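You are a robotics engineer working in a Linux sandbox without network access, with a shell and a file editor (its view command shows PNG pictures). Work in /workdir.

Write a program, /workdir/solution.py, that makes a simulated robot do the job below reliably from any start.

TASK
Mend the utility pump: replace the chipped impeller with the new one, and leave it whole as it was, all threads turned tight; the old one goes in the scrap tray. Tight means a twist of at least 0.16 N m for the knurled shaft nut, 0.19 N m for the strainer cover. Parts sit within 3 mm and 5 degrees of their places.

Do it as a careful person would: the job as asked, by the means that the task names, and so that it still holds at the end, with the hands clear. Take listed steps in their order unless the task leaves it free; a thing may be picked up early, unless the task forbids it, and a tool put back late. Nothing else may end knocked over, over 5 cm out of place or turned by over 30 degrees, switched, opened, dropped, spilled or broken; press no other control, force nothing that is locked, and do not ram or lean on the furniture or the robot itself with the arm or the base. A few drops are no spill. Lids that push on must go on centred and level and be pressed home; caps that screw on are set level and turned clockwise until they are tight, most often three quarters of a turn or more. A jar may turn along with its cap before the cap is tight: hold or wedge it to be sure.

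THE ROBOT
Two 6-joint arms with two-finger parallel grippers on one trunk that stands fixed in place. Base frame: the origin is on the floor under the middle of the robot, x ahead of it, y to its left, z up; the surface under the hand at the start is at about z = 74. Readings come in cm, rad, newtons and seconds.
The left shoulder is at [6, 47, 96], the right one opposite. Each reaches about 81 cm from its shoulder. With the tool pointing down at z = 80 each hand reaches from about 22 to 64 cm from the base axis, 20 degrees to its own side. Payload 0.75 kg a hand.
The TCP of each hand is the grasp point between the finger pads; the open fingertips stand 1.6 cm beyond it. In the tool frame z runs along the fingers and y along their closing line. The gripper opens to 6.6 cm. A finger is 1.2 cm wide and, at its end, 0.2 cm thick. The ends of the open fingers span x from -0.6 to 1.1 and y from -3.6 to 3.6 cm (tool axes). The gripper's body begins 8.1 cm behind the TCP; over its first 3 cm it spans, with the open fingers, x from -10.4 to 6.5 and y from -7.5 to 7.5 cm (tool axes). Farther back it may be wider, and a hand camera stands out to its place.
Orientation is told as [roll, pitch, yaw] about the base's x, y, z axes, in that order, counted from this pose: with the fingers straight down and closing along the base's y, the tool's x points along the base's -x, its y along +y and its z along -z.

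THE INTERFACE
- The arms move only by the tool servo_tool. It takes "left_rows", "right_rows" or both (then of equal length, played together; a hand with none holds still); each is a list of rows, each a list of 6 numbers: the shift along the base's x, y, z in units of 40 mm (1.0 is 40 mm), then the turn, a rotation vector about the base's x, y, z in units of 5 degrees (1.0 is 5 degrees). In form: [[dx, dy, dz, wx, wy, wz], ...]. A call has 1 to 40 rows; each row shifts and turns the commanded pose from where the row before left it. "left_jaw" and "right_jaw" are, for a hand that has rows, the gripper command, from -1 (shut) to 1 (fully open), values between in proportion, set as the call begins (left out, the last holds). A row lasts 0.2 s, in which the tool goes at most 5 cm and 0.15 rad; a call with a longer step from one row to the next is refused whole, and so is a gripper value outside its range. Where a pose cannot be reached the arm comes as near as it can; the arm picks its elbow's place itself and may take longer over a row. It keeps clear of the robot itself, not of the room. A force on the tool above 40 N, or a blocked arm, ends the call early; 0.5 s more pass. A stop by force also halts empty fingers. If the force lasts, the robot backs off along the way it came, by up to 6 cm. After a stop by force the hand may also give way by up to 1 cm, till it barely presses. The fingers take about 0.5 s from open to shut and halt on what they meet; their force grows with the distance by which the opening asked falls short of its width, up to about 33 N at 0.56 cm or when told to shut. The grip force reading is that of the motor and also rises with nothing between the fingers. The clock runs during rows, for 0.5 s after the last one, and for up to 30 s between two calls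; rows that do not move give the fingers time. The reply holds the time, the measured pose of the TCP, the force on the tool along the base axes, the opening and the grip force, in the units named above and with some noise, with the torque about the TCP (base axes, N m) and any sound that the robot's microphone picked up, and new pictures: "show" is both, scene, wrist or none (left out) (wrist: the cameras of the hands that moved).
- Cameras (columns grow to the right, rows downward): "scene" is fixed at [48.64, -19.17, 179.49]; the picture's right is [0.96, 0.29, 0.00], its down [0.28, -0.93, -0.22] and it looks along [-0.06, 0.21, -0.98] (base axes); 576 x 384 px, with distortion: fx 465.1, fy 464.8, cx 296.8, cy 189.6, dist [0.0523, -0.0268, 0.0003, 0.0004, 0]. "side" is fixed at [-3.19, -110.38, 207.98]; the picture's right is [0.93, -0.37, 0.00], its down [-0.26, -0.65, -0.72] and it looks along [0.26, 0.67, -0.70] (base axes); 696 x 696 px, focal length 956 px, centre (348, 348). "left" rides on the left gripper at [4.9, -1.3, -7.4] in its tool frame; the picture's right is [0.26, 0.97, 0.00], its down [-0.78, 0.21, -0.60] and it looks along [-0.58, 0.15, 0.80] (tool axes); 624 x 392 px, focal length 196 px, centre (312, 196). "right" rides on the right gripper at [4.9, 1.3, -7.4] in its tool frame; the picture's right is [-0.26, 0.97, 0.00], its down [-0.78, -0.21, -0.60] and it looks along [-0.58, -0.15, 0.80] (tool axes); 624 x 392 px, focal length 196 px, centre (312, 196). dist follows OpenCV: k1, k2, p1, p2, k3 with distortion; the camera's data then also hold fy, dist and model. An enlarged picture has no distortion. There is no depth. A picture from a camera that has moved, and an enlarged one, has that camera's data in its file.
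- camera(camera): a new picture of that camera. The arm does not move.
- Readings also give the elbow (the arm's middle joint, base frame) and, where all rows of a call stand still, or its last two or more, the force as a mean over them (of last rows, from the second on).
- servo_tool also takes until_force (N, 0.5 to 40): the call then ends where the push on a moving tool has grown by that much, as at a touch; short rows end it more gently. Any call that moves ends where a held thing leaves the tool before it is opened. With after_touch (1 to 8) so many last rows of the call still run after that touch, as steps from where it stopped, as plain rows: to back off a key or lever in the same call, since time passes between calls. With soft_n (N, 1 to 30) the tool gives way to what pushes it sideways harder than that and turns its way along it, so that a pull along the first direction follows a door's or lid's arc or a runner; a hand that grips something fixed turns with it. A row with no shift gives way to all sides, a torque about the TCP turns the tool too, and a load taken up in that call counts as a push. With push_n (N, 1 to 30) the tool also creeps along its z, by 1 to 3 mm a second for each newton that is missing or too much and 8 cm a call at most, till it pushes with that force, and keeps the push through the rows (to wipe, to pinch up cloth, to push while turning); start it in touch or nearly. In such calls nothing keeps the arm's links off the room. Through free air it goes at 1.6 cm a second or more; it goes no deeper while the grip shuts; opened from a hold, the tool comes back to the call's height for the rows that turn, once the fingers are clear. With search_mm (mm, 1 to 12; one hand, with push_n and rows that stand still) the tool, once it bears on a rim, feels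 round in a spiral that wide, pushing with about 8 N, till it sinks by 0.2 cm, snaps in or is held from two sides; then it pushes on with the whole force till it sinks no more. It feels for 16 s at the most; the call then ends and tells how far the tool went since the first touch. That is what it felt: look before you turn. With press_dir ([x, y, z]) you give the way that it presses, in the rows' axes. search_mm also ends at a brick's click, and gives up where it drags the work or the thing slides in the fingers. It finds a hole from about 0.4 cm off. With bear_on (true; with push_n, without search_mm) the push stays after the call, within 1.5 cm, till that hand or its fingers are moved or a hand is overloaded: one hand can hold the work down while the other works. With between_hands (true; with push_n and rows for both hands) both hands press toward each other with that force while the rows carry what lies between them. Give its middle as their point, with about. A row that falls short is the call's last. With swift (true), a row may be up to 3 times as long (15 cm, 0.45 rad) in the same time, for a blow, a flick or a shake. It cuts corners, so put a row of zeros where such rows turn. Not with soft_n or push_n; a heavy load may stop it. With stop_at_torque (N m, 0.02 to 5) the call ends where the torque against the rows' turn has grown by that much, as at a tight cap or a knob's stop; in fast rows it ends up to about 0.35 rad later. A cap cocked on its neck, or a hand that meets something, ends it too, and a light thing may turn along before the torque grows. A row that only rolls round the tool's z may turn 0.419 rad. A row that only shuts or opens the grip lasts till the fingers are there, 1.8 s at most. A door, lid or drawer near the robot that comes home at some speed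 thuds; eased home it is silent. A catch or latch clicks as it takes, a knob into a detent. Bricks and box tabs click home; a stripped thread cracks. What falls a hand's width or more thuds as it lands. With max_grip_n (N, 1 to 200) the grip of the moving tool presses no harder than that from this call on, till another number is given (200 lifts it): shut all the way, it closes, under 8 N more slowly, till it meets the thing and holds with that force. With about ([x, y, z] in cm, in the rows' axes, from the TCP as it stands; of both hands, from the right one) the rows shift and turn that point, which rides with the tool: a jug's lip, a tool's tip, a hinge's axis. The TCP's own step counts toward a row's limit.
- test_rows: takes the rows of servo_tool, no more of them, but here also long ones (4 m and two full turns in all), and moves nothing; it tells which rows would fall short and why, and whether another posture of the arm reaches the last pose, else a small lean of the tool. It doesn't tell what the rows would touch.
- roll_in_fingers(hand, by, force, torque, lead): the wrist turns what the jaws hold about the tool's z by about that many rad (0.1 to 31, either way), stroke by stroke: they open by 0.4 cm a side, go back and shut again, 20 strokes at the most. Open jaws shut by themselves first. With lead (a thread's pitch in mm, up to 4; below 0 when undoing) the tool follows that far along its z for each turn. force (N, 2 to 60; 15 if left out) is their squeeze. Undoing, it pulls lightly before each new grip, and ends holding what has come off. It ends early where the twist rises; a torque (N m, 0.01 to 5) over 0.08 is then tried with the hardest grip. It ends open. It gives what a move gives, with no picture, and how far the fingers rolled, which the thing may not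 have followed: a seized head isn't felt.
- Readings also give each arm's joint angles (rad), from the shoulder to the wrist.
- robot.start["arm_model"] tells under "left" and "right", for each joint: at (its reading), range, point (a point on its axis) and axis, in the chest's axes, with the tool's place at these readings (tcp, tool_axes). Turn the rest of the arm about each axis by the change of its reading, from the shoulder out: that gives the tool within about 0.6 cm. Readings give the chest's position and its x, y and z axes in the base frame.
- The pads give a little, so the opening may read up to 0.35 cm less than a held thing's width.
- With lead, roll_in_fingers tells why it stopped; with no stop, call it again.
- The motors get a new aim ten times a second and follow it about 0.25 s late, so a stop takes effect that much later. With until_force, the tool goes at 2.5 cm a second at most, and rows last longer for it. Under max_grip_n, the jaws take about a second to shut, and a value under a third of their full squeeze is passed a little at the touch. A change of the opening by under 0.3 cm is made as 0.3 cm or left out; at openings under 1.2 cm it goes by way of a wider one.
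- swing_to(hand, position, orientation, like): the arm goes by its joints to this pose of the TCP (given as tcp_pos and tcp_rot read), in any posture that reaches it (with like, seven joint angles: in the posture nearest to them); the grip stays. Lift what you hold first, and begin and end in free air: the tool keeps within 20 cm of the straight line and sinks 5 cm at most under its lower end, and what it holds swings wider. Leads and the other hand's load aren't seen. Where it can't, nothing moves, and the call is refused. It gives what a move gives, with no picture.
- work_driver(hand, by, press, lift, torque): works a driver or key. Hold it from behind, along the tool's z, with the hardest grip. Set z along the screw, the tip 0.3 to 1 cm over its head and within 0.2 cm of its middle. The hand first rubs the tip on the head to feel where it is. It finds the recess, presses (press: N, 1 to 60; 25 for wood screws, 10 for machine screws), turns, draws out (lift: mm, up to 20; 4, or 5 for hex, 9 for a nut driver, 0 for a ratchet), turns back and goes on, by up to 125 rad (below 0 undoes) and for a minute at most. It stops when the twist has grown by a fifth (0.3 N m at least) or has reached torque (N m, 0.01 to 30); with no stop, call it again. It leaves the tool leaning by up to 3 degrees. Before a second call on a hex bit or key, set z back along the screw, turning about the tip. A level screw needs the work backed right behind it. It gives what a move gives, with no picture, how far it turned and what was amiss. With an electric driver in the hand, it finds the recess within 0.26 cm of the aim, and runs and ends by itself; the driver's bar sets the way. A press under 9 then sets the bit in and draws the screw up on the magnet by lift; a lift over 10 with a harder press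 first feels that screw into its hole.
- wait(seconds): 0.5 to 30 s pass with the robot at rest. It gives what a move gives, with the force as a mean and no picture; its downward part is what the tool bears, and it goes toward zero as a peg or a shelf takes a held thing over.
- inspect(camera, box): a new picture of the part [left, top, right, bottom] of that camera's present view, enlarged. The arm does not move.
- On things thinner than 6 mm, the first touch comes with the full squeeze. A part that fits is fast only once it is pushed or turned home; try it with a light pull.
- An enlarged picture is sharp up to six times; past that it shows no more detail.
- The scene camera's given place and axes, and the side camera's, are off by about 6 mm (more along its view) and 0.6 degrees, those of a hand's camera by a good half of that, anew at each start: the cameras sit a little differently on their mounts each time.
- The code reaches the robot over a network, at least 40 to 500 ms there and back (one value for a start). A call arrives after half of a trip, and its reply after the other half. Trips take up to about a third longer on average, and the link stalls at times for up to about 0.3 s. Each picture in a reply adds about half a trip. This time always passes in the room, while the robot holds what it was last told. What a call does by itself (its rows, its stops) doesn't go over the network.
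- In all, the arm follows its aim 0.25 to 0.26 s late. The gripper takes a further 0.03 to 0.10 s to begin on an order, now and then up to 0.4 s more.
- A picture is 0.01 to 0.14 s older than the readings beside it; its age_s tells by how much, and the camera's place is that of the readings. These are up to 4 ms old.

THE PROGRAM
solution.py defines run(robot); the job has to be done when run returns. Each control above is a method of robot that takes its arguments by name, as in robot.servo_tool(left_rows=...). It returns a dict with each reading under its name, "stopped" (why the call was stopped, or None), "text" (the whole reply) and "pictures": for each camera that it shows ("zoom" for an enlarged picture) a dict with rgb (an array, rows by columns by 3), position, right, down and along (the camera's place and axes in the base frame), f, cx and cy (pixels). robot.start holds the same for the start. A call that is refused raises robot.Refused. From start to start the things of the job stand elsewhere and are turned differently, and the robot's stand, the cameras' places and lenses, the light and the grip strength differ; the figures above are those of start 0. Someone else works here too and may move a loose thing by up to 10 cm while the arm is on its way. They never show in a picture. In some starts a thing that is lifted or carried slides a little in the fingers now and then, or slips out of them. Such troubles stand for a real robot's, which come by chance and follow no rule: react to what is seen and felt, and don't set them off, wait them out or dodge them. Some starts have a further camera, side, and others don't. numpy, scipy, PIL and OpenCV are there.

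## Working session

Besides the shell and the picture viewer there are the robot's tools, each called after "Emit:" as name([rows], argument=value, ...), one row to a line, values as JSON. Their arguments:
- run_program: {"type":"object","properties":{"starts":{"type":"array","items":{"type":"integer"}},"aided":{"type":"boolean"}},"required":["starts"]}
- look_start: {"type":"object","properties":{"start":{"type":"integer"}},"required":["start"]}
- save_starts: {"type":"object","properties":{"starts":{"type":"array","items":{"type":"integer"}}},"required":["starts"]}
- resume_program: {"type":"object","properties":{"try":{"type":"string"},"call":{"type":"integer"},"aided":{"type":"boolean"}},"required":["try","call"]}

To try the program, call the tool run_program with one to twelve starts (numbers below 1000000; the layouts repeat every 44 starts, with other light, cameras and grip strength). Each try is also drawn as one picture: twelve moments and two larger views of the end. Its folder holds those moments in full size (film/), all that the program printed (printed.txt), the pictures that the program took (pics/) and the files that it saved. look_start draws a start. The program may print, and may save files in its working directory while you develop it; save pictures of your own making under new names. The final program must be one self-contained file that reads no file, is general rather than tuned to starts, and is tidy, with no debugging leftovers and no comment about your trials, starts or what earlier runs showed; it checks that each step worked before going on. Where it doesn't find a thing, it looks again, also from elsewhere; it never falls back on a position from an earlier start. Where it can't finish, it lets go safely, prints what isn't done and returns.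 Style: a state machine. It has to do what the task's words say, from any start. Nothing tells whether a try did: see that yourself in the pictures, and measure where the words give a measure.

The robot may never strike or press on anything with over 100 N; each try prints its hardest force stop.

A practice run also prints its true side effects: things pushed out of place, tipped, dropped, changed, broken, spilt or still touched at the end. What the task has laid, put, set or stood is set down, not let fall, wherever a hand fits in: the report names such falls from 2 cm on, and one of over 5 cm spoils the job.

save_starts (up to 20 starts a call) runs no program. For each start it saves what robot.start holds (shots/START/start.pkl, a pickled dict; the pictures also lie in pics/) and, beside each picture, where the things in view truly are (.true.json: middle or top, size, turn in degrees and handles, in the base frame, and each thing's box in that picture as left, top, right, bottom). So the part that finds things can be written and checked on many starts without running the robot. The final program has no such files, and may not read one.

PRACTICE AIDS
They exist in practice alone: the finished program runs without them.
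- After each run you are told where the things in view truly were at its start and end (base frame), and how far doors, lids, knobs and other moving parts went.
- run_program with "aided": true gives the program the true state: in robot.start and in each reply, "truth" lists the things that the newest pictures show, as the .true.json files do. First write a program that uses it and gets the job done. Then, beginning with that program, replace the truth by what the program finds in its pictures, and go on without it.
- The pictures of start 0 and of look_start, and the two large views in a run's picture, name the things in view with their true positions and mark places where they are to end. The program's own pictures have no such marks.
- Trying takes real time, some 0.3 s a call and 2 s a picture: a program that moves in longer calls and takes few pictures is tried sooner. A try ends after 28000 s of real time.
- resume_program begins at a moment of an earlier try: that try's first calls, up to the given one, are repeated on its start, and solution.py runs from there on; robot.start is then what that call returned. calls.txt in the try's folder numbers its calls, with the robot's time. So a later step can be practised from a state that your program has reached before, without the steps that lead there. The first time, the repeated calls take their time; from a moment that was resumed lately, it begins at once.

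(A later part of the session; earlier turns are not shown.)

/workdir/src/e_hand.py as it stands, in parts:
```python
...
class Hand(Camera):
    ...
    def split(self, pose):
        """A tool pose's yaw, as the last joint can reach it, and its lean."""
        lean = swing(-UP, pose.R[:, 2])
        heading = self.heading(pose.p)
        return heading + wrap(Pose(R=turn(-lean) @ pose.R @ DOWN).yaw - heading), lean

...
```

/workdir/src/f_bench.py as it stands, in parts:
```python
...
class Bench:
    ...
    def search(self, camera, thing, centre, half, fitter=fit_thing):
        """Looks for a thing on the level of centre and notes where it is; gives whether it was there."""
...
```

Emit:
run_program(starts=[147,176,177,178,180,181,183,187,189,190,194,232])

```text
start 147: the program ran to its end; ended at 983 s after 520 calls; force stops 0; side effects: none; picture: runs/053_start147/film.png
truly, at the start (base frame, cm): new impeller middle [36.0, -2.5, 76.9], turned -90.0 degrees; strainer cover middle [43.5, 10.0, 90.3], turned -90.0 degrees; scrap tray inside top [57.8, -32.2, 74.4], turned -66.0 degrees; utility pump middle [45.0, 10.0, 83.0], turned -90.0 degrees; pump repair board middle [41.5, 10.0, 75.5], turned -90.0 degrees
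truly, at the end (base frame, cm): new impeller middle [43.3, 10.2, 88.9], turned -29.0 degrees; strainer cover middle [43.3, 10.2, 90.3], turned 5.0 degrees; chipped impeller middle [57.8, -32.4, 75.1], turned 136.0 degrees; scrap tray inside top [57.6, -32.3, 74.4], turned -66.0 degrees; scrap tray middle [57.6, -32.3, 75.3], turned -66.0 degrees
[518 t977 r1072] withdraw
The new impeller is in, nut and cover are tight, and the old impeller lies in the scrap tray.

start 176: the program ran to its end; ended at 857 s after 533 calls; force stops 0; side effects: none; picture: runs/053_start176/film.png
truly, at the start (base frame, cm): new impeller middle [31.0, -2.5, 76.9], turned -90.0 degrees; strainer cover middle [38.5, 10.0, 90.3], turned -90.0 degrees; scrap tray inside top [63.9, -21.5, 74.4], turned -91.0 degrees; utility pump middle [40.0, 10.0, 83.0], turned -90.0 degrees; pump repair board middle [36.5, 10.0, 75.5], turned -90.0 degrees; leaflet middle [65.4, 8.5, 87.3], turned -80.0 degrees; scrap tray middle [63.9, -21.5, 75.3], turned -91.0 degrees
truly, at the end (base frame, cm): new impeller middle [38.4, 10.0, 88.9], turned -29.0 degrees; strainer cover middle [38.4, 10.1, 90.3], turned 21.0 degrees; chipped impeller middle [63.5, -20.8, 75.1], turned 140.0 degrees; scrap tray inside top [63.9, -21.5, 74.4], turned -91.0 degrees; utility pump middle [39.9, 10.1, 83.0], turned -90.0 degrees
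[531 t852 r1004] withdraw
The new impeller is in, nut and cover are tight, and the old impeller lies in the scrap tray.

start 177: the program ran to its end; ended at 1090 s after 537 calls; force stops 0; side effects: none; picture: runs/053_start177/film.png
truly, at the start (base frame, cm): new impeller middle [36.0, -2.5, 76.9], turned -90.0 degrees; strainer cover middle [43.5, 10.0, 90.3], turned -90.0 degrees; scrap tray inside top [67.3, -25.1, 74.4], turned -90.0 degrees; utility pump middle [45.0, 10.0, 83.0], turned -90.0 degrees; pump repair board middle [41.5, 10.0, 75.5], turned -90.0 degrees; leaflet middle [65.6, 4.4, 87.3], turned -93.0 degrees
truly, at the end (base frame, cm): new impeller middle [43.4, 10.1, 88.9], turned -89.0 degrees; strainer cover middle [43.4, 10.1, 90.3], turned 5.0 degrees; chipped impeller middle [67.3, -24.9, 75.1], turned 137.0 degrees; scrap tray inside top [67.0, -25.2, 74.4], turned -90.0 degrees
[535 t1085 r1180] withdraw
The new impeller is in, nut and cover are tight, and the old impeller lies in the scrap tray.

start 178: the program ran to its end; ended at 872 s after 526 calls; force stops 0; side effects: none; picture: runs/053_start178/film.png
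truly, at the start (base frame, cm): new impeller middle [31.0, -2.5, 76.9], turned -90.0 degrees; strainer cover middle [38.5, 10.0, 90.3], turned -90.0 degrees; scrap tray inside top [62.6, -31.4, 74.4], turned -85.0 degrees; utility pump middle [40.0, 10.0, 83.0], turned -90.0 degrees; pump repair board middle [36.5, 10.0, 75.5], turned -90.0 degrees; leaflet middle [60.7, 3.1, 87.3], turned -88.0 degrees
truly, at the end (base frame, cm): new impeller middle [38.3, 10.1, 88.9], turned 31.0 degrees; strainer cover middle [38.3, 10.2, 90.3], turned 8.0 degrees; chipped impeller middle [61.2, -31.7, 75.1], turned 137.0 degrees; scrap tray inside top [62.2, -31.5, 74.4], turned -85.0 degrees; utility pump middle [39.8, 10.2, 83.0], turned -90.0 degrees
truly, parts that move: flat sample box right side turns from 90 (shut) to 0 (open) degrees: 0 at the start, 0 to 0 on the way, 0 at the end; flat sample box right back ear turns from 90 (shut) to 0 (open) degrees: 0 at the start, 0 to 0 on the way, 0 at the end; flat sample box right lid wing turns from 90 (shut) to 0 (open) degrees: 0 at the start, 0 to 0 on the way, 0 at the end
[524 t868 r1064] withdraw
The new impeller is in, nut and cover are tight, and the old impeller lies in the scrap tray.

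start 180: the program ran to its end; ended at 851 s after 538 calls; force stops 0; side effects: none; picture: runs/053_start180/film.png
truly, at the start (base frame, cm): new impeller middle [36.0, 2.5, 76.9], turned -90.0 degrees; strainer cover middle [43.5, 15.0, 90.3], turned -90.0 degrees; scrap tray inside top [64.8, -22.2, 74.4], turned -80.0 degrees; utility pump middle [45.0, 15.0, 83.0], turned -90.0 degrees; pump repair board middle [41.5, 15.0, 75.5], turned -90.0 degrees; leaflet middle [66.9, 8.9, 87.3], turned -83.0 degrees; scrap tray middle [64.8, -22.2, 75.3], turned -80.0 degrees
truly, at the end (base frame, cm): new impeller middle [43.4, 15.1, 88.9], turned -29.0 degrees; strainer cover middle [43.3, 15.1, 90.3], turned 11.0 degrees; chipped impeller middle [65.3, -21.7, 75.1], turned 142.0 degrees; scrap tray inside top [64.2, -22.5, 74.4], turned -79.0 degrees; utility pump middle [44.8, 15.1, 83.0], turned -90.0 degrees
[536 t847 r989] withdraw
The new impeller is in, nut and cover are tight, and the old impeller lies in the scrap tray.

start 181: the program ran to its end; ended at 837 s after 520 calls; force stops 0; side effects: none; picture: runs/053_start181/film.png
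truly, at the start (base frame, cm): new impeller middle [36.0, 7.5, 76.9], turned -90.0 degrees; strainer cover middle [43.5, 20.0, 90.3], turned -90.0 degrees; scrap tray inside top [54.1, -21.5, 74.4], turned -56.0 degrees; utility pump middle [45.0, 20.0, 83.0], turned -90.0 degrees; pump repair board middle [41.5, 20.0, 75.5], turned -90.0 degrees; scrap tray middle [54.1, -21.5, 75.3], turned -56.0 degrees
truly, at the end (base frame, cm): new impeller middle [43.4, 20.1, 88.9], turned -29.0 degrees; strainer cover middle [43.3, 20.1, 90.3], turned 4.0 degrees; chipped impeller middle [53.8, -21.7, 75.1], turned 150.0 degrees; scrap tray inside top [53.6, -21.7, 74.4], turned -55.0 degrees; utility pump middle [44.8, 20.1, 83.0], turned -90.0 degrees; pump repair board middle [41.4, 20.0, 75.5], turned -90.0 degrees; scrap tray middle [53.6, -21.7, 75.3], turned -55.0 degrees
[518 t832 r942] withdraw
The new impeller is in, nut and cover are tight, and the old impeller lies in the scrap tray.

start 183: the program ran to its end; ended at 1073 s after 534 calls; force stops 0; side effects: none; picture: runs/053_start183/film.png
truly, at the start (base frame, cm): new impeller middle [36.0, 7.5, 76.9], turned -90.0 degrees; strainer cover middle [43.5, 20.0, 90.3], turned -90.0 degrees; scrap tray inside top [65.9, -15.4, 74.4], turned -68.0 degrees; utility pump middle [45.0, 20.0, 83.0], turned -90.0 degrees; pump repair board middle [41.5, 20.0, 75.5], turned -90.0 degrees; leaflet middle [71.7, 24.2, 87.3], turned -106.0 degrees
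truly, at the end (base frame, cm): new impeller middle [43.3, 20.1, 88.9], turned -29.0 degrees; strainer cover middle [43.3, 20.1, 90.3], turned 8.0 degrees; chipped impeller middle [66.1, -15.1, 75.1], turned -90.0 degrees; scrap tray inside top [65.6, -15.5, 74.4], turned -68.0 degrees; utility pump middle [44.8, 20.1, 83.0], turned -90.0 degrees; pump repair board middle [41.4, 20.0, 75.5], turned -90.0 degrees
[532 t1067 r1144] withdraw
The new impeller is in, nut and cover are tight, and the old impeller lies in the scrap tray.

start 187: the program ran to its end; ended at 897 s after 530 calls; force stops 0; side effects: none; picture: runs/053_start187/film.png
truly, at the start (base frame, cm): new impeller middle [41.0, 2.5, 76.9], turned -90.0 degrees; strainer cover middle [48.5, 15.0, 90.3], turned -90.0 degrees; scrap tray inside top [66.1, -24.7, 74.4], turned -95.0 degrees; utility pump middle [50.0, 15.0, 83.0], turned -90.0 degrees; pump repair board middle [46.5, 15.0, 75.5], turned -90.0 degrees
truly, at the end (base frame, cm): new impeller middle [48.4, 15.1, 88.9], turned -29.0 degrees; strainer cover middle [48.4, 15.1, 90.3], turned 5.0 degrees; chipped impeller middle [66.3, -25.3, 75.1], turned 139.0 degrees; scrap tray inside top [65.7, -25.1, 74.4], turned -95.0 degrees; utility pump middle [49.9, 15.1, 83.0], turned -90.0 degrees
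[528 t893 r1064] withdraw
The new impeller is in, nut and cover are tight, and the old impeller lies in the scrap tray.

start 189: the program ran to its end; ended at 1058 s after 591 calls; force stops 0; side effects: none; picture: runs/053_start189/film.png
truly, at the start (base frame, cm): new impeller middle [31.0, -7.5, 76.9], turned -90.0 degrees; strainer cover middle [38.5, 5.0, 90.3], turned -90.0 degrees; scrap tray inside top [52.9, -44.0, 74.4], turned -118.0 degrees; utility pump middle [40.0, 5.0, 83.0], turned -90.0 degrees; pump repair board middle [36.5, 5.0, 75.5], turned -90.0 degrees; leaflet middle [65.6, 10.4, 87.3], turned -90.0 degrees; scrap tray middle [52.9, -44.0, 75.3], turned -118.0 degrees
truly, at the end (base frame, cm): new impeller middle [38.4, 5.1, 88.9], turned -94.0 degrees; strainer cover middle [38.4, 5.1, 90.3], turned 12.0 degrees; chipped impeller middle [52.6, -44.2, 75.1], turned 124.0 degrees; scrap tray inside top [52.7, -44.0, 74.4], turned -117.0 degrees; scrap tray middle [52.7, -44.0, 75.3], turned -117.0 degrees
fetch old: the chipped impeller isn't where it was.
start cover: the strainer cover has slid in the fingers.
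fetch cover: the strainer cover has to be taken anew.
[589 t1053 r1210] withdraw
The new impeller is in, nut and cover are tight, and the old impeller lies in the scrap tray.

start 190: the program ran to its end; ended at 955 s after 565 calls; force stops 0; side effects: none; picture: runs/053_start190/film.png
truly, at the start (base frame, cm): new impeller middle [31.0, -7.5, 76.9], turned -90.0 degrees; strainer cover middle [38.5, 5.0, 90.3], turned -90.0 degrees; scrap tray inside top [48.0, -36.0, 74.4], turned -128.0 degrees; utility pump middle [40.0, 5.0, 83.0], turned -90.0 degrees; pump repair board middle [36.5, 5.0, 75.5], turned -90.0 degrees; scrap tray middle [48.0, -36.0, 75.3], turned -128.0 degrees; leaflet middle [68.3, 5.9, 87.3], turned -87.0 degrees
truly, at the end (base frame, cm): new impeller middle [38.4, 5.1, 88.9], turned -90.0 degrees; strainer cover middle [38.4, 5.1, 90.3], turned 3.0 degrees; chipped impeller middle [48.1, -36.2, 75.1], turned 135.0 degrees; scrap tray inside top [47.8, -36.1, 74.4], turned -129.0 degrees; scrap tray middle [47.8, -36.1, 75.3], turned -129.0 degrees
[563 t950 r1078] withdraw
The new impeller is in, nut and cover are tight, and the old impeller lies in the scrap tray.

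start 194: the program ran to its end; ended at 821 s after 513 calls; force stops 0; side effects: none; picture: runs/053_start194/film.png
truly, at the start (base frame, cm): new impeller middle [41.0, 2.5, 76.9], turned -90.0 degrees; strainer cover middle [48.5, 15.0, 90.3], turned -90.0 degrees; scrap tray inside top [55.1, -33.8, 74.4], turned -106.0 degrees; utility pump middle [50.0, 15.0, 83.0], turned -90.0 degrees; pump repair board middle [46.5, 15.0, 75.5], turned -90.0 degrees; scrap tray middle [55.1, -33.8, 75.3], turned -106.0 degrees
truly, at the end (base frame, cm): new impeller middle [48.3, 15.1, 88.9], turned -29.0 degrees; strainer cover middle [48.3, 15.1, 90.3], turned 9.0 degrees; chipped impeller middle [54.8, -33.5, 75.1], turned 137.0 degrees; scrap tray inside top [54.8, -33.8, 74.4], turned -105.0 degrees; scrap tray middle [54.8, -33.8, 75.3], turned -105.0 degrees; utility pump middle [49.8, 15.1, 83.0], turned -90.0 degrees
[511 t816 r1015] withdraw
The new impeller is in, nut and cover are tight, and the old impeller lies in the scrap tray.

start 232: the program ran to its end; ended at 3100 s after 1437 calls; force stops 0; side effects: pump impeller worn was dropped, not set down; picture: runs/053_start232/film.png
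truly, at the start (base frame, cm): new impeller middle [31.0, -12.5, 76.9], turned -90.0 degrees; strainer cover middle [38.5, 0.0, 90.3], turned -90.0 degrees; scrap tray inside top [63.1, -35.4, 74.4], turned -113.0 degrees; utility pump middle [40.0, 0.0, 83.0], turned -90.0 degrees; pump repair board middle [36.5, 0.0, 75.5], turned -90.0 degrees; leaflet middle [66.5, 5.6, 87.3], turned -77.0 degrees
truly, at the end (base frame, cm): new impeller middle [31.0, -12.5, 76.9], turned -90.0 degrees; knurled shaft nut middle [28.1, -21.9, 76.0], turned 145.0 degrees; strainer cover middle [40.6, -22.2, 78.5], turned 174.0 degrees; chipped impeller middle [53.5, -35.4, 74.7], turned -153.0 degrees; scrap tray inside top [63.1, -35.4, 74.4], turned -113.0 degrees
unscrew cover: the strainer cover has left the fingers.
park cover: the strainer cover has left the fingers.
scrap old: the chipped impeller has left the fingers.
check tray: the chipped impeller isn't seen in the tray.
fetch old: the chipped impeller has to be taken anew.
pass old on: the chipped impeller is nowhere to be seen.
pass old on: the chipped impeller is nowhere to be seen.
pass old on: the chipped impeller is nowhere to be seen.
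pass old on: the chipped impeller is nowhere to be seen.
pass old on: the chipped impeller is nowhere to be seen.
pass old on: the chipped impeller is nowhere to be seen.
pass old on: the chipped impeller is nowhere to be seen.
pass old on: the chipped impeller is nowhere to be seen.
Not done: pass old on, fetch old, scrap old, check tray, fetch new, slip new on, press new home, fetch nut, start nut, tighten nut, fetch cover, start cover, tighten cover.
```

```bash
cd /workdir; grep -n -E "STATE|SETBACK|STOP|SOUND" runs/053_start232/trace.txt | cut -c1-150 | head -40; awk '/STATE scrap old/{f=1} f{print; n++} n>60{exit}' runs/053_start232/trace.txt | cut -c1-170
```

```text
1:0 t0 STATE survey real 0
24:30 t24 STATE unscrew cover real 35
46:57 t92   STOP stopped in row 4 (right hand): the held thing left the tool; the commanded pose is now the measured one
47:58 t93 SETBACK the strainer cover has left the fingers
48:58 t93 STATE park cover real 94
62:76 t122   STOP stopped in row 5 (right hand): the held thing left the tool; the commanded pose is now the measured one
63:77 t124 SETBACK the strainer cover has left the fingers
64:77 t124 STATE park cover real 118
89:114 t178 STATE unscrew nut real 172
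153:189 t345 STATE park nut real 365
164:206 t375 STATE pull old real 398
182:226 t410 STATE pass old on real 433
192:244 t440 STATE fetch old real 463
209:268 t473 STATE scrap old real 488
214:274 t486   STOP stopped in row 1 (right hand): the held thing left the tool; the commanded pose is now the measured one
215:274 t486   SOUND heard: thud
217:275 t487 SETBACK the chipped impeller has left the fingers
218:275 t487 STATE check tray real 501
227:284 t520 SETBACK the chipped impeller isn't seen in the tray
228:284 t520 STATE fetch old real 545
237:294 t522 SETBACK the chipped impeller has to be taken anew
238:294 t522 STATE pass old on real 573
350:431 t854 SETBACK the chipped impeller is nowhere to be seen
351:431 t854 STATE pass old on real 996
462:567 t1165 SETBACK the chipped impeller is nowhere to be seen
463:567 t1165 STATE pass old on real 1396
578:707 t1483 SETBACK the chipped impeller is nowhere to be seen
579:707 t1483 STATE pass old on real 1810
704:857 t1807 SETBACK the chipped impeller is nowhere to be seen
705:857 t1807 STATE pass old on real 2216
823:1000 t2118 SETBACK the chipped impeller is nowhere to be seen
824:1000 t2118 STATE pass old on real 2608
943:1144 t2431 SETBACK the chipped impeller is nowhere to be seen
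944:1144 t2431 STATE pass old on real 3011
1068:1293 t2764 SETBACK the chipped impeller is nowhere to be seen
1069:1293 t2764 STATE pass old on real 3423
1187:1436 t3097 SETBACK the chipped impeller is nowhere to be seen
268 t473 STATE scrap old real 488
269 t475    go [1]  r [ 42.41 -14.83  85.61] y-80 [-18.7  -0. ] F[ 0. -0. -6.] Mz-0.1 w5.49 | 
270 t480    go [1]  r [ 35.44 -40.65  88.46] y11 [  2.6 -14.5] F[ 7.  2. -2.] Mz-0.03 w5.45 | 
271 t483    go [1]  r [ 57.27 -36.01  96.21] y12 [  2.6 -14.3] F[-12.  -3.  -3.] Mz-0.07 w5.45 | 
273 t483     fit_thing scrap tray [ 63.64 -34.84  74.15] y-23 t0.1 [ 0  7 11 10] sh0.76 | 
274 t486   STOP stopped in row 1 (right hand): the held thing left the tool; the commanded pose is now the measured one
274 t486   SOUND heard: thud
274 t486    go [1] stopped in row 1 (right hand): the held thing left the tool; the commanded pose is now the measured one r [ 57.7  -35.86  95.52] y12 [  2.7 -14.2] F[3.
275 t487 SETBACK the chipped impeller has left the fingers
275 t487 STATE check tray real 501
276 t489    go [1]  r [ 60.41 -35.7   89.25] y11 [  2.9 -13.9] F[-13.  -1.   0.] Mz-0.1 w6.58 
277 t489     fit_thing scrap tray [ 63.64 -34.7   73.61] y-23 t1.1 [18 18 11  9] sh0.75 | 
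278 t489     fit_thing chipped impeller [ 58.38 -36.47  76.14] y27 t1.4 [ 3  2  5  7  5  7 10  3 10] sh0.28 | 
280 t489     fit_tilted chipped impeller [ 65.92 -39.99  74.4 ] y-13 t32.8 [ 8  7  3  7  4  8 23 10 11] sh0.40 | 
281 t489     fit_tilted chipped impeller [ 65.64 -40.65  73.81] y-18 t30.5 [ 5  6  6  7  4  4 22 12 14] sh0.39 | 
282 t489     fit_tilted chipped impeller [ 59.63 -35.08  72.37] y6 t14.6 [ 3  6  5  7  4  4 18 11 15] sh0.36 | 
283 t489     fit_tilted chipped impeller [ 67.29 -36.08  75.74] y9 t32.0 [ 0  5  5  7  7  5 14 12 14] sh0.34 | 
284 t520    go [1]  r [ 35.57 -40.88  95.96] y12 [ 0.1 -0.5] F[ 9.  2. -0.] Mz-0.07 w6.58 
284 t520 SETBACK the chipped impeller isn't seen in the tray
284 t520 STATE fetch old real 545
285 t522    go [1]  r [ 50.37 -40.23  88.39] y29 [ 19.  -33.7] F[-3.  0.  4.] Mz0.08 w6.58 
286 t522     fit_board [23  0  0  0] d[0.09 0.01 0.01] [ 0.  -0.1 -0. ] err[1.1 1.1 0.4]
288 t522     fit_thing chipped impeller [ 54.05 -34.52  75.2 ] y2 t1.5 [ 5  0  2  0  4  2 57  2 10] sh0.40 | 
289 t522     fit_thing chipped impeller [ 66.91 -39.77  73.84] y14 t1.0 [ 4  5  1  4 10  4 17 10 10] sh0.32 | 
290 t522     fit_thing chipped impeller [ 72.97 -30.44  74.09] y10 t0.2 [ 1  0  5 10  8  1 28 12  8] sh0.36 | 
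291 t522     fit_thing chipped impeller [ 56.22 -35.47  73.6 ] y20 t0.8 [ 3  2  5  1  9  7 14  8  4] sh0.26 | 
293 t522     fit_tilted chipped impeller [ 53.95 -34.64  75.46] y27 t1.3 [ 3  1  3  0  4  6 40  4  5] sh0.32 | 
294 t522     fit_tilted chipped impeller [ 73.43 -29.63  73.96] y-11 t33.6 [ 2  0 14 14 13  2 21 25 30] sh0.59 | 
294 t522 SETBACK the chipped impeller has to be taken anew
294 t522 STATE pass old on real 573
295 t545    go [1]  r [ 67.96 -25.7   86.99] y25 [-14.  -31.7] F[-18.  -8.   0.] Mz-0.04 w6.58 
296 t545     fit_board [0 0 0 0] d[-0.  0.  0.] [0. 0. 0.] err[1.2 1.2 1.2]
298 t545     fit_thing chipped impeller [ 71.39 -16.39  71.23] y-30 t0.9 [ 4  0  2  9  1  0 14  6  1] sh0.18 | 
299 t545     fit_thing chipped impeller [ 70.75 -35.2   72.12] y-29 t1.3 [ 1  4  8  1  0  7 13 10 10] sh0.34 | 
301 t545     fit_tilted chipped impeller [ 70.15 -34.39  73.62] y9 t34.2 [ 3  1  8  6  5  0  9  9 15] sh0.30 | 
302 t545     fit_tilted chipped impeller [ 70.69 -19.77  74.16] y-17 t32.7 [ 0  3  2  4  0  4 14  7 15] sh0.24 | 
303 t545     fit_tilted chipped impeller [ 70.05 -33.68  73.63] y24 t32.7 [ 1  3  8  8  3  1 14  8  9] sh0.30 | 
304 t572    go [1]  r [ 73.34 -28.66  88.44] y107 [ 10.9 -34.3] F[-14.  -3.   1.] Mz-0.08 w6.58 
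305 t572     fit_board [15 15  0  0] d[-0.26 -0.23  0.15] [0.2 0.1 0.4] err[0.5 0.8 0.5]
307 t572     fit_thing chipped impeller [ 66.38 -30.09  72.28] y-30 t1.3 [ 7  1  2  8 12  6 15  7 11] sh0.34 | 
308 t572     fit_thing chipped impeller [ 69.41 -31.08  70.8 ] y-30 t0.5 [ 3  3  0  5  6  5 11  9 17] sh0.32 | 
309 t572     fit_thing chipped impeller [ 63.59 -28.68  71.28] y-5 t0.6 [ 5  0  0  1  0  6  7  5 12] sh0.28 | 
311 t572     fit_tilted chipped impeller [ 66.24 -30.45  73.26] y27 t31.8 [ 8  1  8  3  1  7 16 13 14] sh0.35 | 
312 t572     fit_tilted chipped impeller [ 69.9  -31.88  72.5 ] y13 t13.7 [ 1  8  5  6  0  0 10 18 13] sh0.40 | 
313 t572     fit_tilted chipped impeller [ 63.59 -28.81  74.04] y-9 t30.5 [ 8  0  0  0  0  2  5  8 11] sh0.31 | 
314 t602    go [1]  r [ 30.33 -46.89 104.67] y1 [ 0.2 -0.8] F[6. 1. 2.] Mz0.07 w6.58 
316 t602     fit_thing chipped impeller [ 58.11 -36.76  73.67] y-8 t0.5 [ 0  0  6  3  6  5 16  6  5] sh0.23 | 
317 t602     fit_thing chipped impeller [ 66.07 -41.71  73.36] y5 t0.7 [ 1  4  0  4  1  3 11  8 11] sh0.21 | 
318 t602     fit_thing chipped impeller [ 62.04 -30.41  73.52] y-18 t0.4 [ 0  4  5  2  0  0 16  0  0] sh0.13 | 
320 t602     fit_thing chipped impeller [ 54.28 -35.41  74.02] y8 t0.4 [ 7  2  5  0  4  7 58  6 10] sh0.49 | 
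321 t602     fit_thing chipped impeller [66.51 -9.01 74.15] y0 t0.1 [ 4  3  6  0  5  6 21 13  9] sh0.33 | 
322 t602     fit_thing chipped impeller [62.83 -8.02 73.25] y-26 t0.1 [ 0  6  5  4  3  5 14 10 20] sh0.33 | 
323 t602     fit_thing chipped impeller [ 54.33 -35.45  73.86] y6 t0.6 [ 6  3  0  0  4  7 59  5  8] sh0.45 | 
324 t602     fit_thing chipped impeller [ 66.06 -41.73  73.36] y-1 t0.7 [ 1  9  0  5  1  2 11  7 11] sh0.23 | 
325 t602     fit_thing chipped impeller [ 57.29 -36.57  73.34] y-8 t0.1 [ 7  0  7  3  5  1 10  9  9] sh0.25 | 
327 t602     fit_thing chipped impeller [ 31.6  -12.4   75.27] y-0 t0.5 [14 11 14 14 14 14 49 27 30] sh0.92 | 
328 t602     fit_thing chipped impeller [ 54.29 -35.42  73.99] y8 t0.2 [ 7  1  5  0  2  7 58  4  9] sh0.46 | 
329 t602     fit_thing chipped impeller [85.37 16.91 74.13] y-3 t0.3 [ 3  4  3  3  2  3 11  4 12] sh0.22 | 
330 t602     fit_thing chipped impeller [76.73  8.39 73.86] y16 t0.7 [ 4  5  7  5  4  4 13  9 19] sh0.34 | 
331 t602     fit_thing chipped impeller [ 55.6  -36.23  74.08] y-15 t0.7 [ 6  7  0  5  5  7 15  4 12] sh0.30 | 
332 t602     fit_thing chipped impeller [ 57.99 -36.15  74.  ] y-3 t0.7 [ 4  0  4  2 10  0 13  6  4] sh0.21 | 
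```

```bash
cd /workdir && python3 dev/show.py 053_start232 288 294 320 287 273 278
```

```text
(no output)
```

View /workdir/m.png

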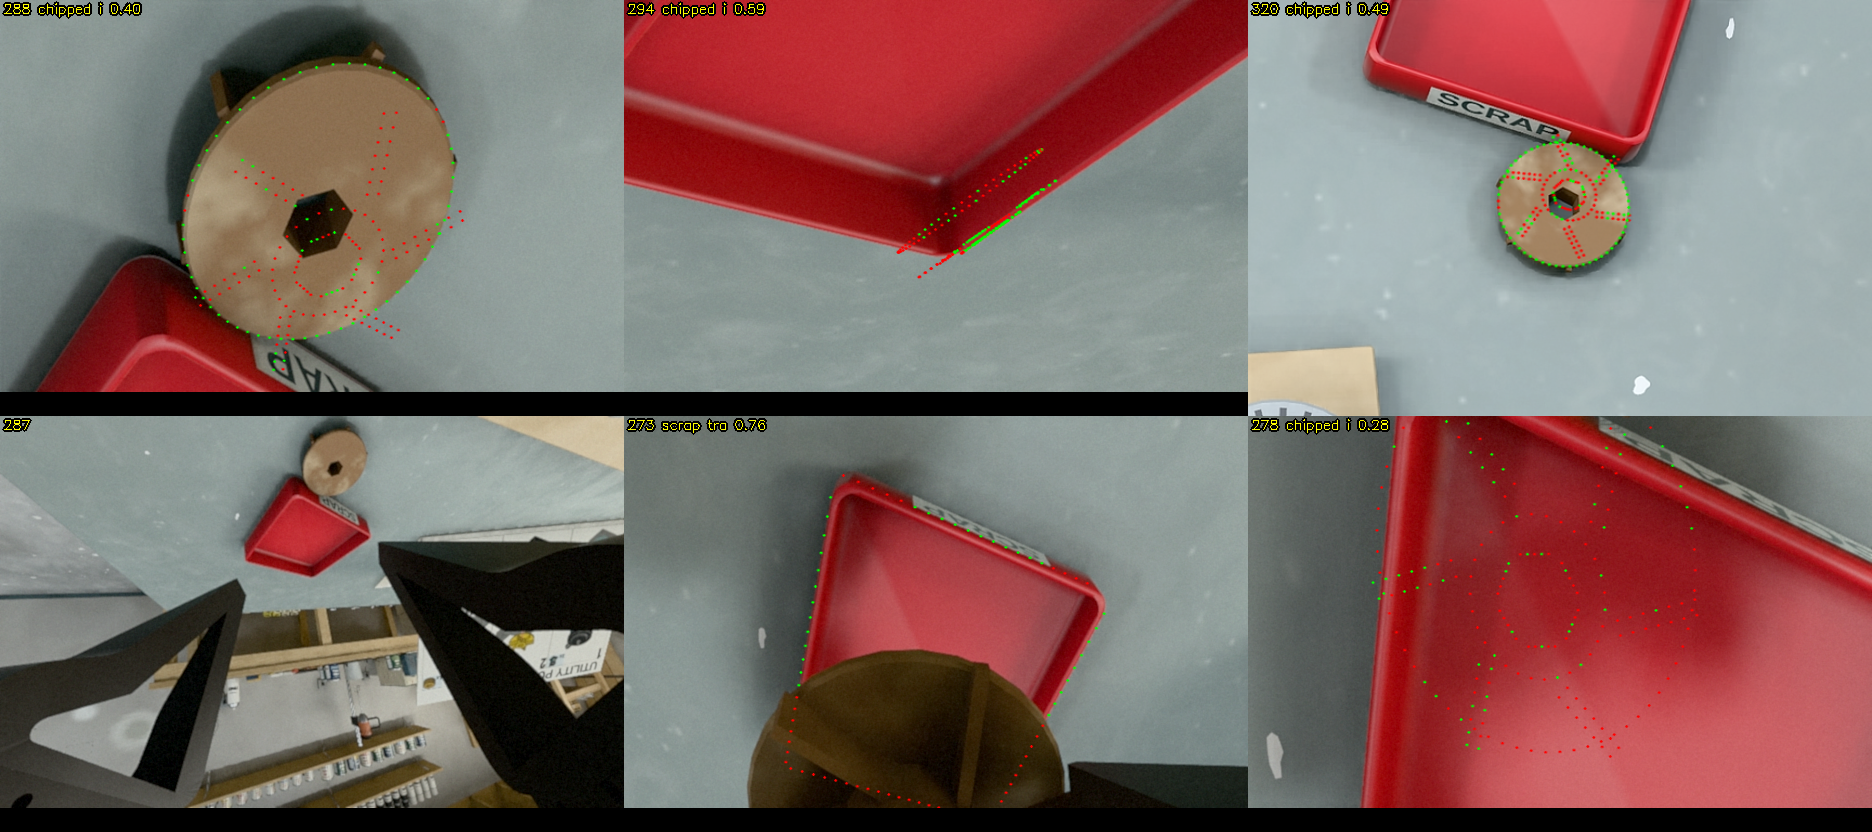

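```bash
cd /workdir && cat > /tmp/t6.py <<'EOF'
import re,glob,numpy as np
V=[]
for f in glob.glob('/workdir/runs/05[03]_*/trace.txt')+glob.glob('/workdir/runs/039_*/trace.txt'):
    if '232' in f: continue
    st=''
    for l in open(f):
        m=re.search(r'STATE (.*) real',l)
        if m: st=m[1]
        m=re.search(r'fit_thing (chipped|new) impeller \[[^\]]*\] y\S+ t\S+ \[([^\]]*)\] sh(\S+)',l)
        if m and float(m[3])>0.52:
            a=np.array(m[2].split(),int); V.append((a[:6].sum()/84,float(m[3]),m[1],st,f.split('/')[-2],l.split()[0],a))
V.sort(key=lambda v:v[0])
print(len(V))
for v in V[:25]: print(round(v[0],2),*v[1:])
EOF
python3 /tmp/t6.py; ls -d runs/041*; grep -h "TEST DROP" runs/041*/trace.txt; grep -l "nowhere" runs/041*/printed.txt
```

```text
872
0.39 0.67 chipped pull old 050_start149 172 [ 0  9  2  7 13  2 45 29 30]
0.42 0.67 chipped pull old 053_start189 168 [ 4  8  4 11  8  0 45 29 25]
0.42 0.69 chipped pull old 053_start183 182 [ 3  9  2  9 12  0 45 29 28]
0.42 0.66 chipped scrap old 053_start176 230 [ 3  4  1 14  9  4 38 28 30]
0.43 0.62 chipped fetch old 039_start95 195 [ 2 10  1  9 13  1 44 24 22]
0.44 0.69 chipped pull old 053_start176 170 [ 3 11  2 11  9  1 44 28 28]
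0.45 0.64 chipped scrap old 053_start189 240 [ 8  1 12 13  1  3 36 23 29]
0.45 0.74 chipped pull old 050_start148 174 [ 2 10  3 12 11  0 50 30 30]
0.45 0.69 chipped pull old 050_start137 157 [ 1 14  1  7 14  1 49 27 27]
0.45 0.68 chipped pull old 053_start178 158 [ 1 14  0  7 14  2 49 26 26]
0.45 0.75 chipped pass old on 053_start183 188 [ 1  9  4 12 12  0 53 29 29]
0.46 0.74 chipped pull old 050_start137 168 [ 2 10  1 14 12  0 52 29 28]
0.46 0.69 chipped fetch old 053_start183 207 [ 0 12  2 10 14  1 43 29 30]
0.46 0.61 chipped fetch old 053_start183 225 [ 0 10  1 14 14  0 24 29 30]
0.46 0.63 chipped fetch old 050_start149 217 [ 2 14 11  1  1 10 27 28 30]
0.46 0.62 chipped scrap old 039_start95 224 [ 3  9  5  7 12  3 34 22 30]
0.46 0.73 chipped pull old 039_start93 167 [ 1  9  3 13 13  0 49 28 29]
0.48 0.65 chipped scrap old 050_start148 232 [11  2 12 10  4  1 36 24 29]
0.48 0.71 chipped check tray 053_start177 239 [14  1 14 10  0  1 47 28 30]
0.48 0.7 chipped pull old 050_start151 171 [ 0 13  0 11 14  2 52 26 25]
0.48 0.71 chipped pull old 050_start146 157 [ 1 13  0 10 14  2 54 26 24]
0.48 0.61 chipped scrap old 050_start146 225 [11  1 13  9  3  3 38 18 26]
0.48 0.69 chipped pull old 039_start96 154 [ 0 14  1  7 14  4 51 26 23]
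0.48 0.7 chipped pull old 039_start88 163 [ 2  9  2 14 13  0 42 28 30]
0.48 0.76 chipped pass old on 039_start88 169 [ 1 10  2 14 13  0 54 28 29]
runs/041_start101
runs/041_start102
runs/041_start103
runs/041_start104
runs/041_start105
runs/041_start106
runs/041_start107
runs/041_start132
runs/041_start144
runs/041_start99
170 t295 TEST DROP chipped impeller
331 t554 TEST DROP new impeller
423 t666 TEST DROP shaft nut
614 t1011 TEST DROP strainer cover
167 t279 TEST DROP chipped impeller
281 t434 TEST DROP new impeller
364 t535 TEST DROP shaft nut
511 t812 TEST DROP strainer cover
160 t305 TEST DROP chipped impeller
334 t642 TEST DROP new impeller
430 t780 TEST DROP shaft nut
577 t1085 TEST DROP strainer cover
169 t345 TEST DROP chipped impeller
314 t580 TEST DROP new impeller
409 t733 TEST DROP shaft nut
557 t1059 TEST DROP strainer cover
171 t335 TEST DROP chipped impeller
171 t286 TEST DROP chipped impeller
286 t434 TEST DROP new impeller
368 t529 TEST DROP shaft nut
530 t836 TEST DROP strainer cover
159 t296 TEST DROP chipped impeller
239 t412 TEST DROP new impeller
325 t534 TEST DROP shaft nut
468 t820 TEST DROP strainer cover
163 t309 TEST DROP chipped impeller
177 t334 TEST DROP chipped impeller
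262 t458 TEST DROP new impeller
339 t576 TEST DROP shaft nut
495 t901 TEST DROP strainer cover
170 t280 TEST DROP chipped impeller
254 t393 TEST DROP new impeller
339 t490 TEST DROP shaft nut
483 t752 TEST DROP strainer cover
runs/041_start132/printed.txt
```

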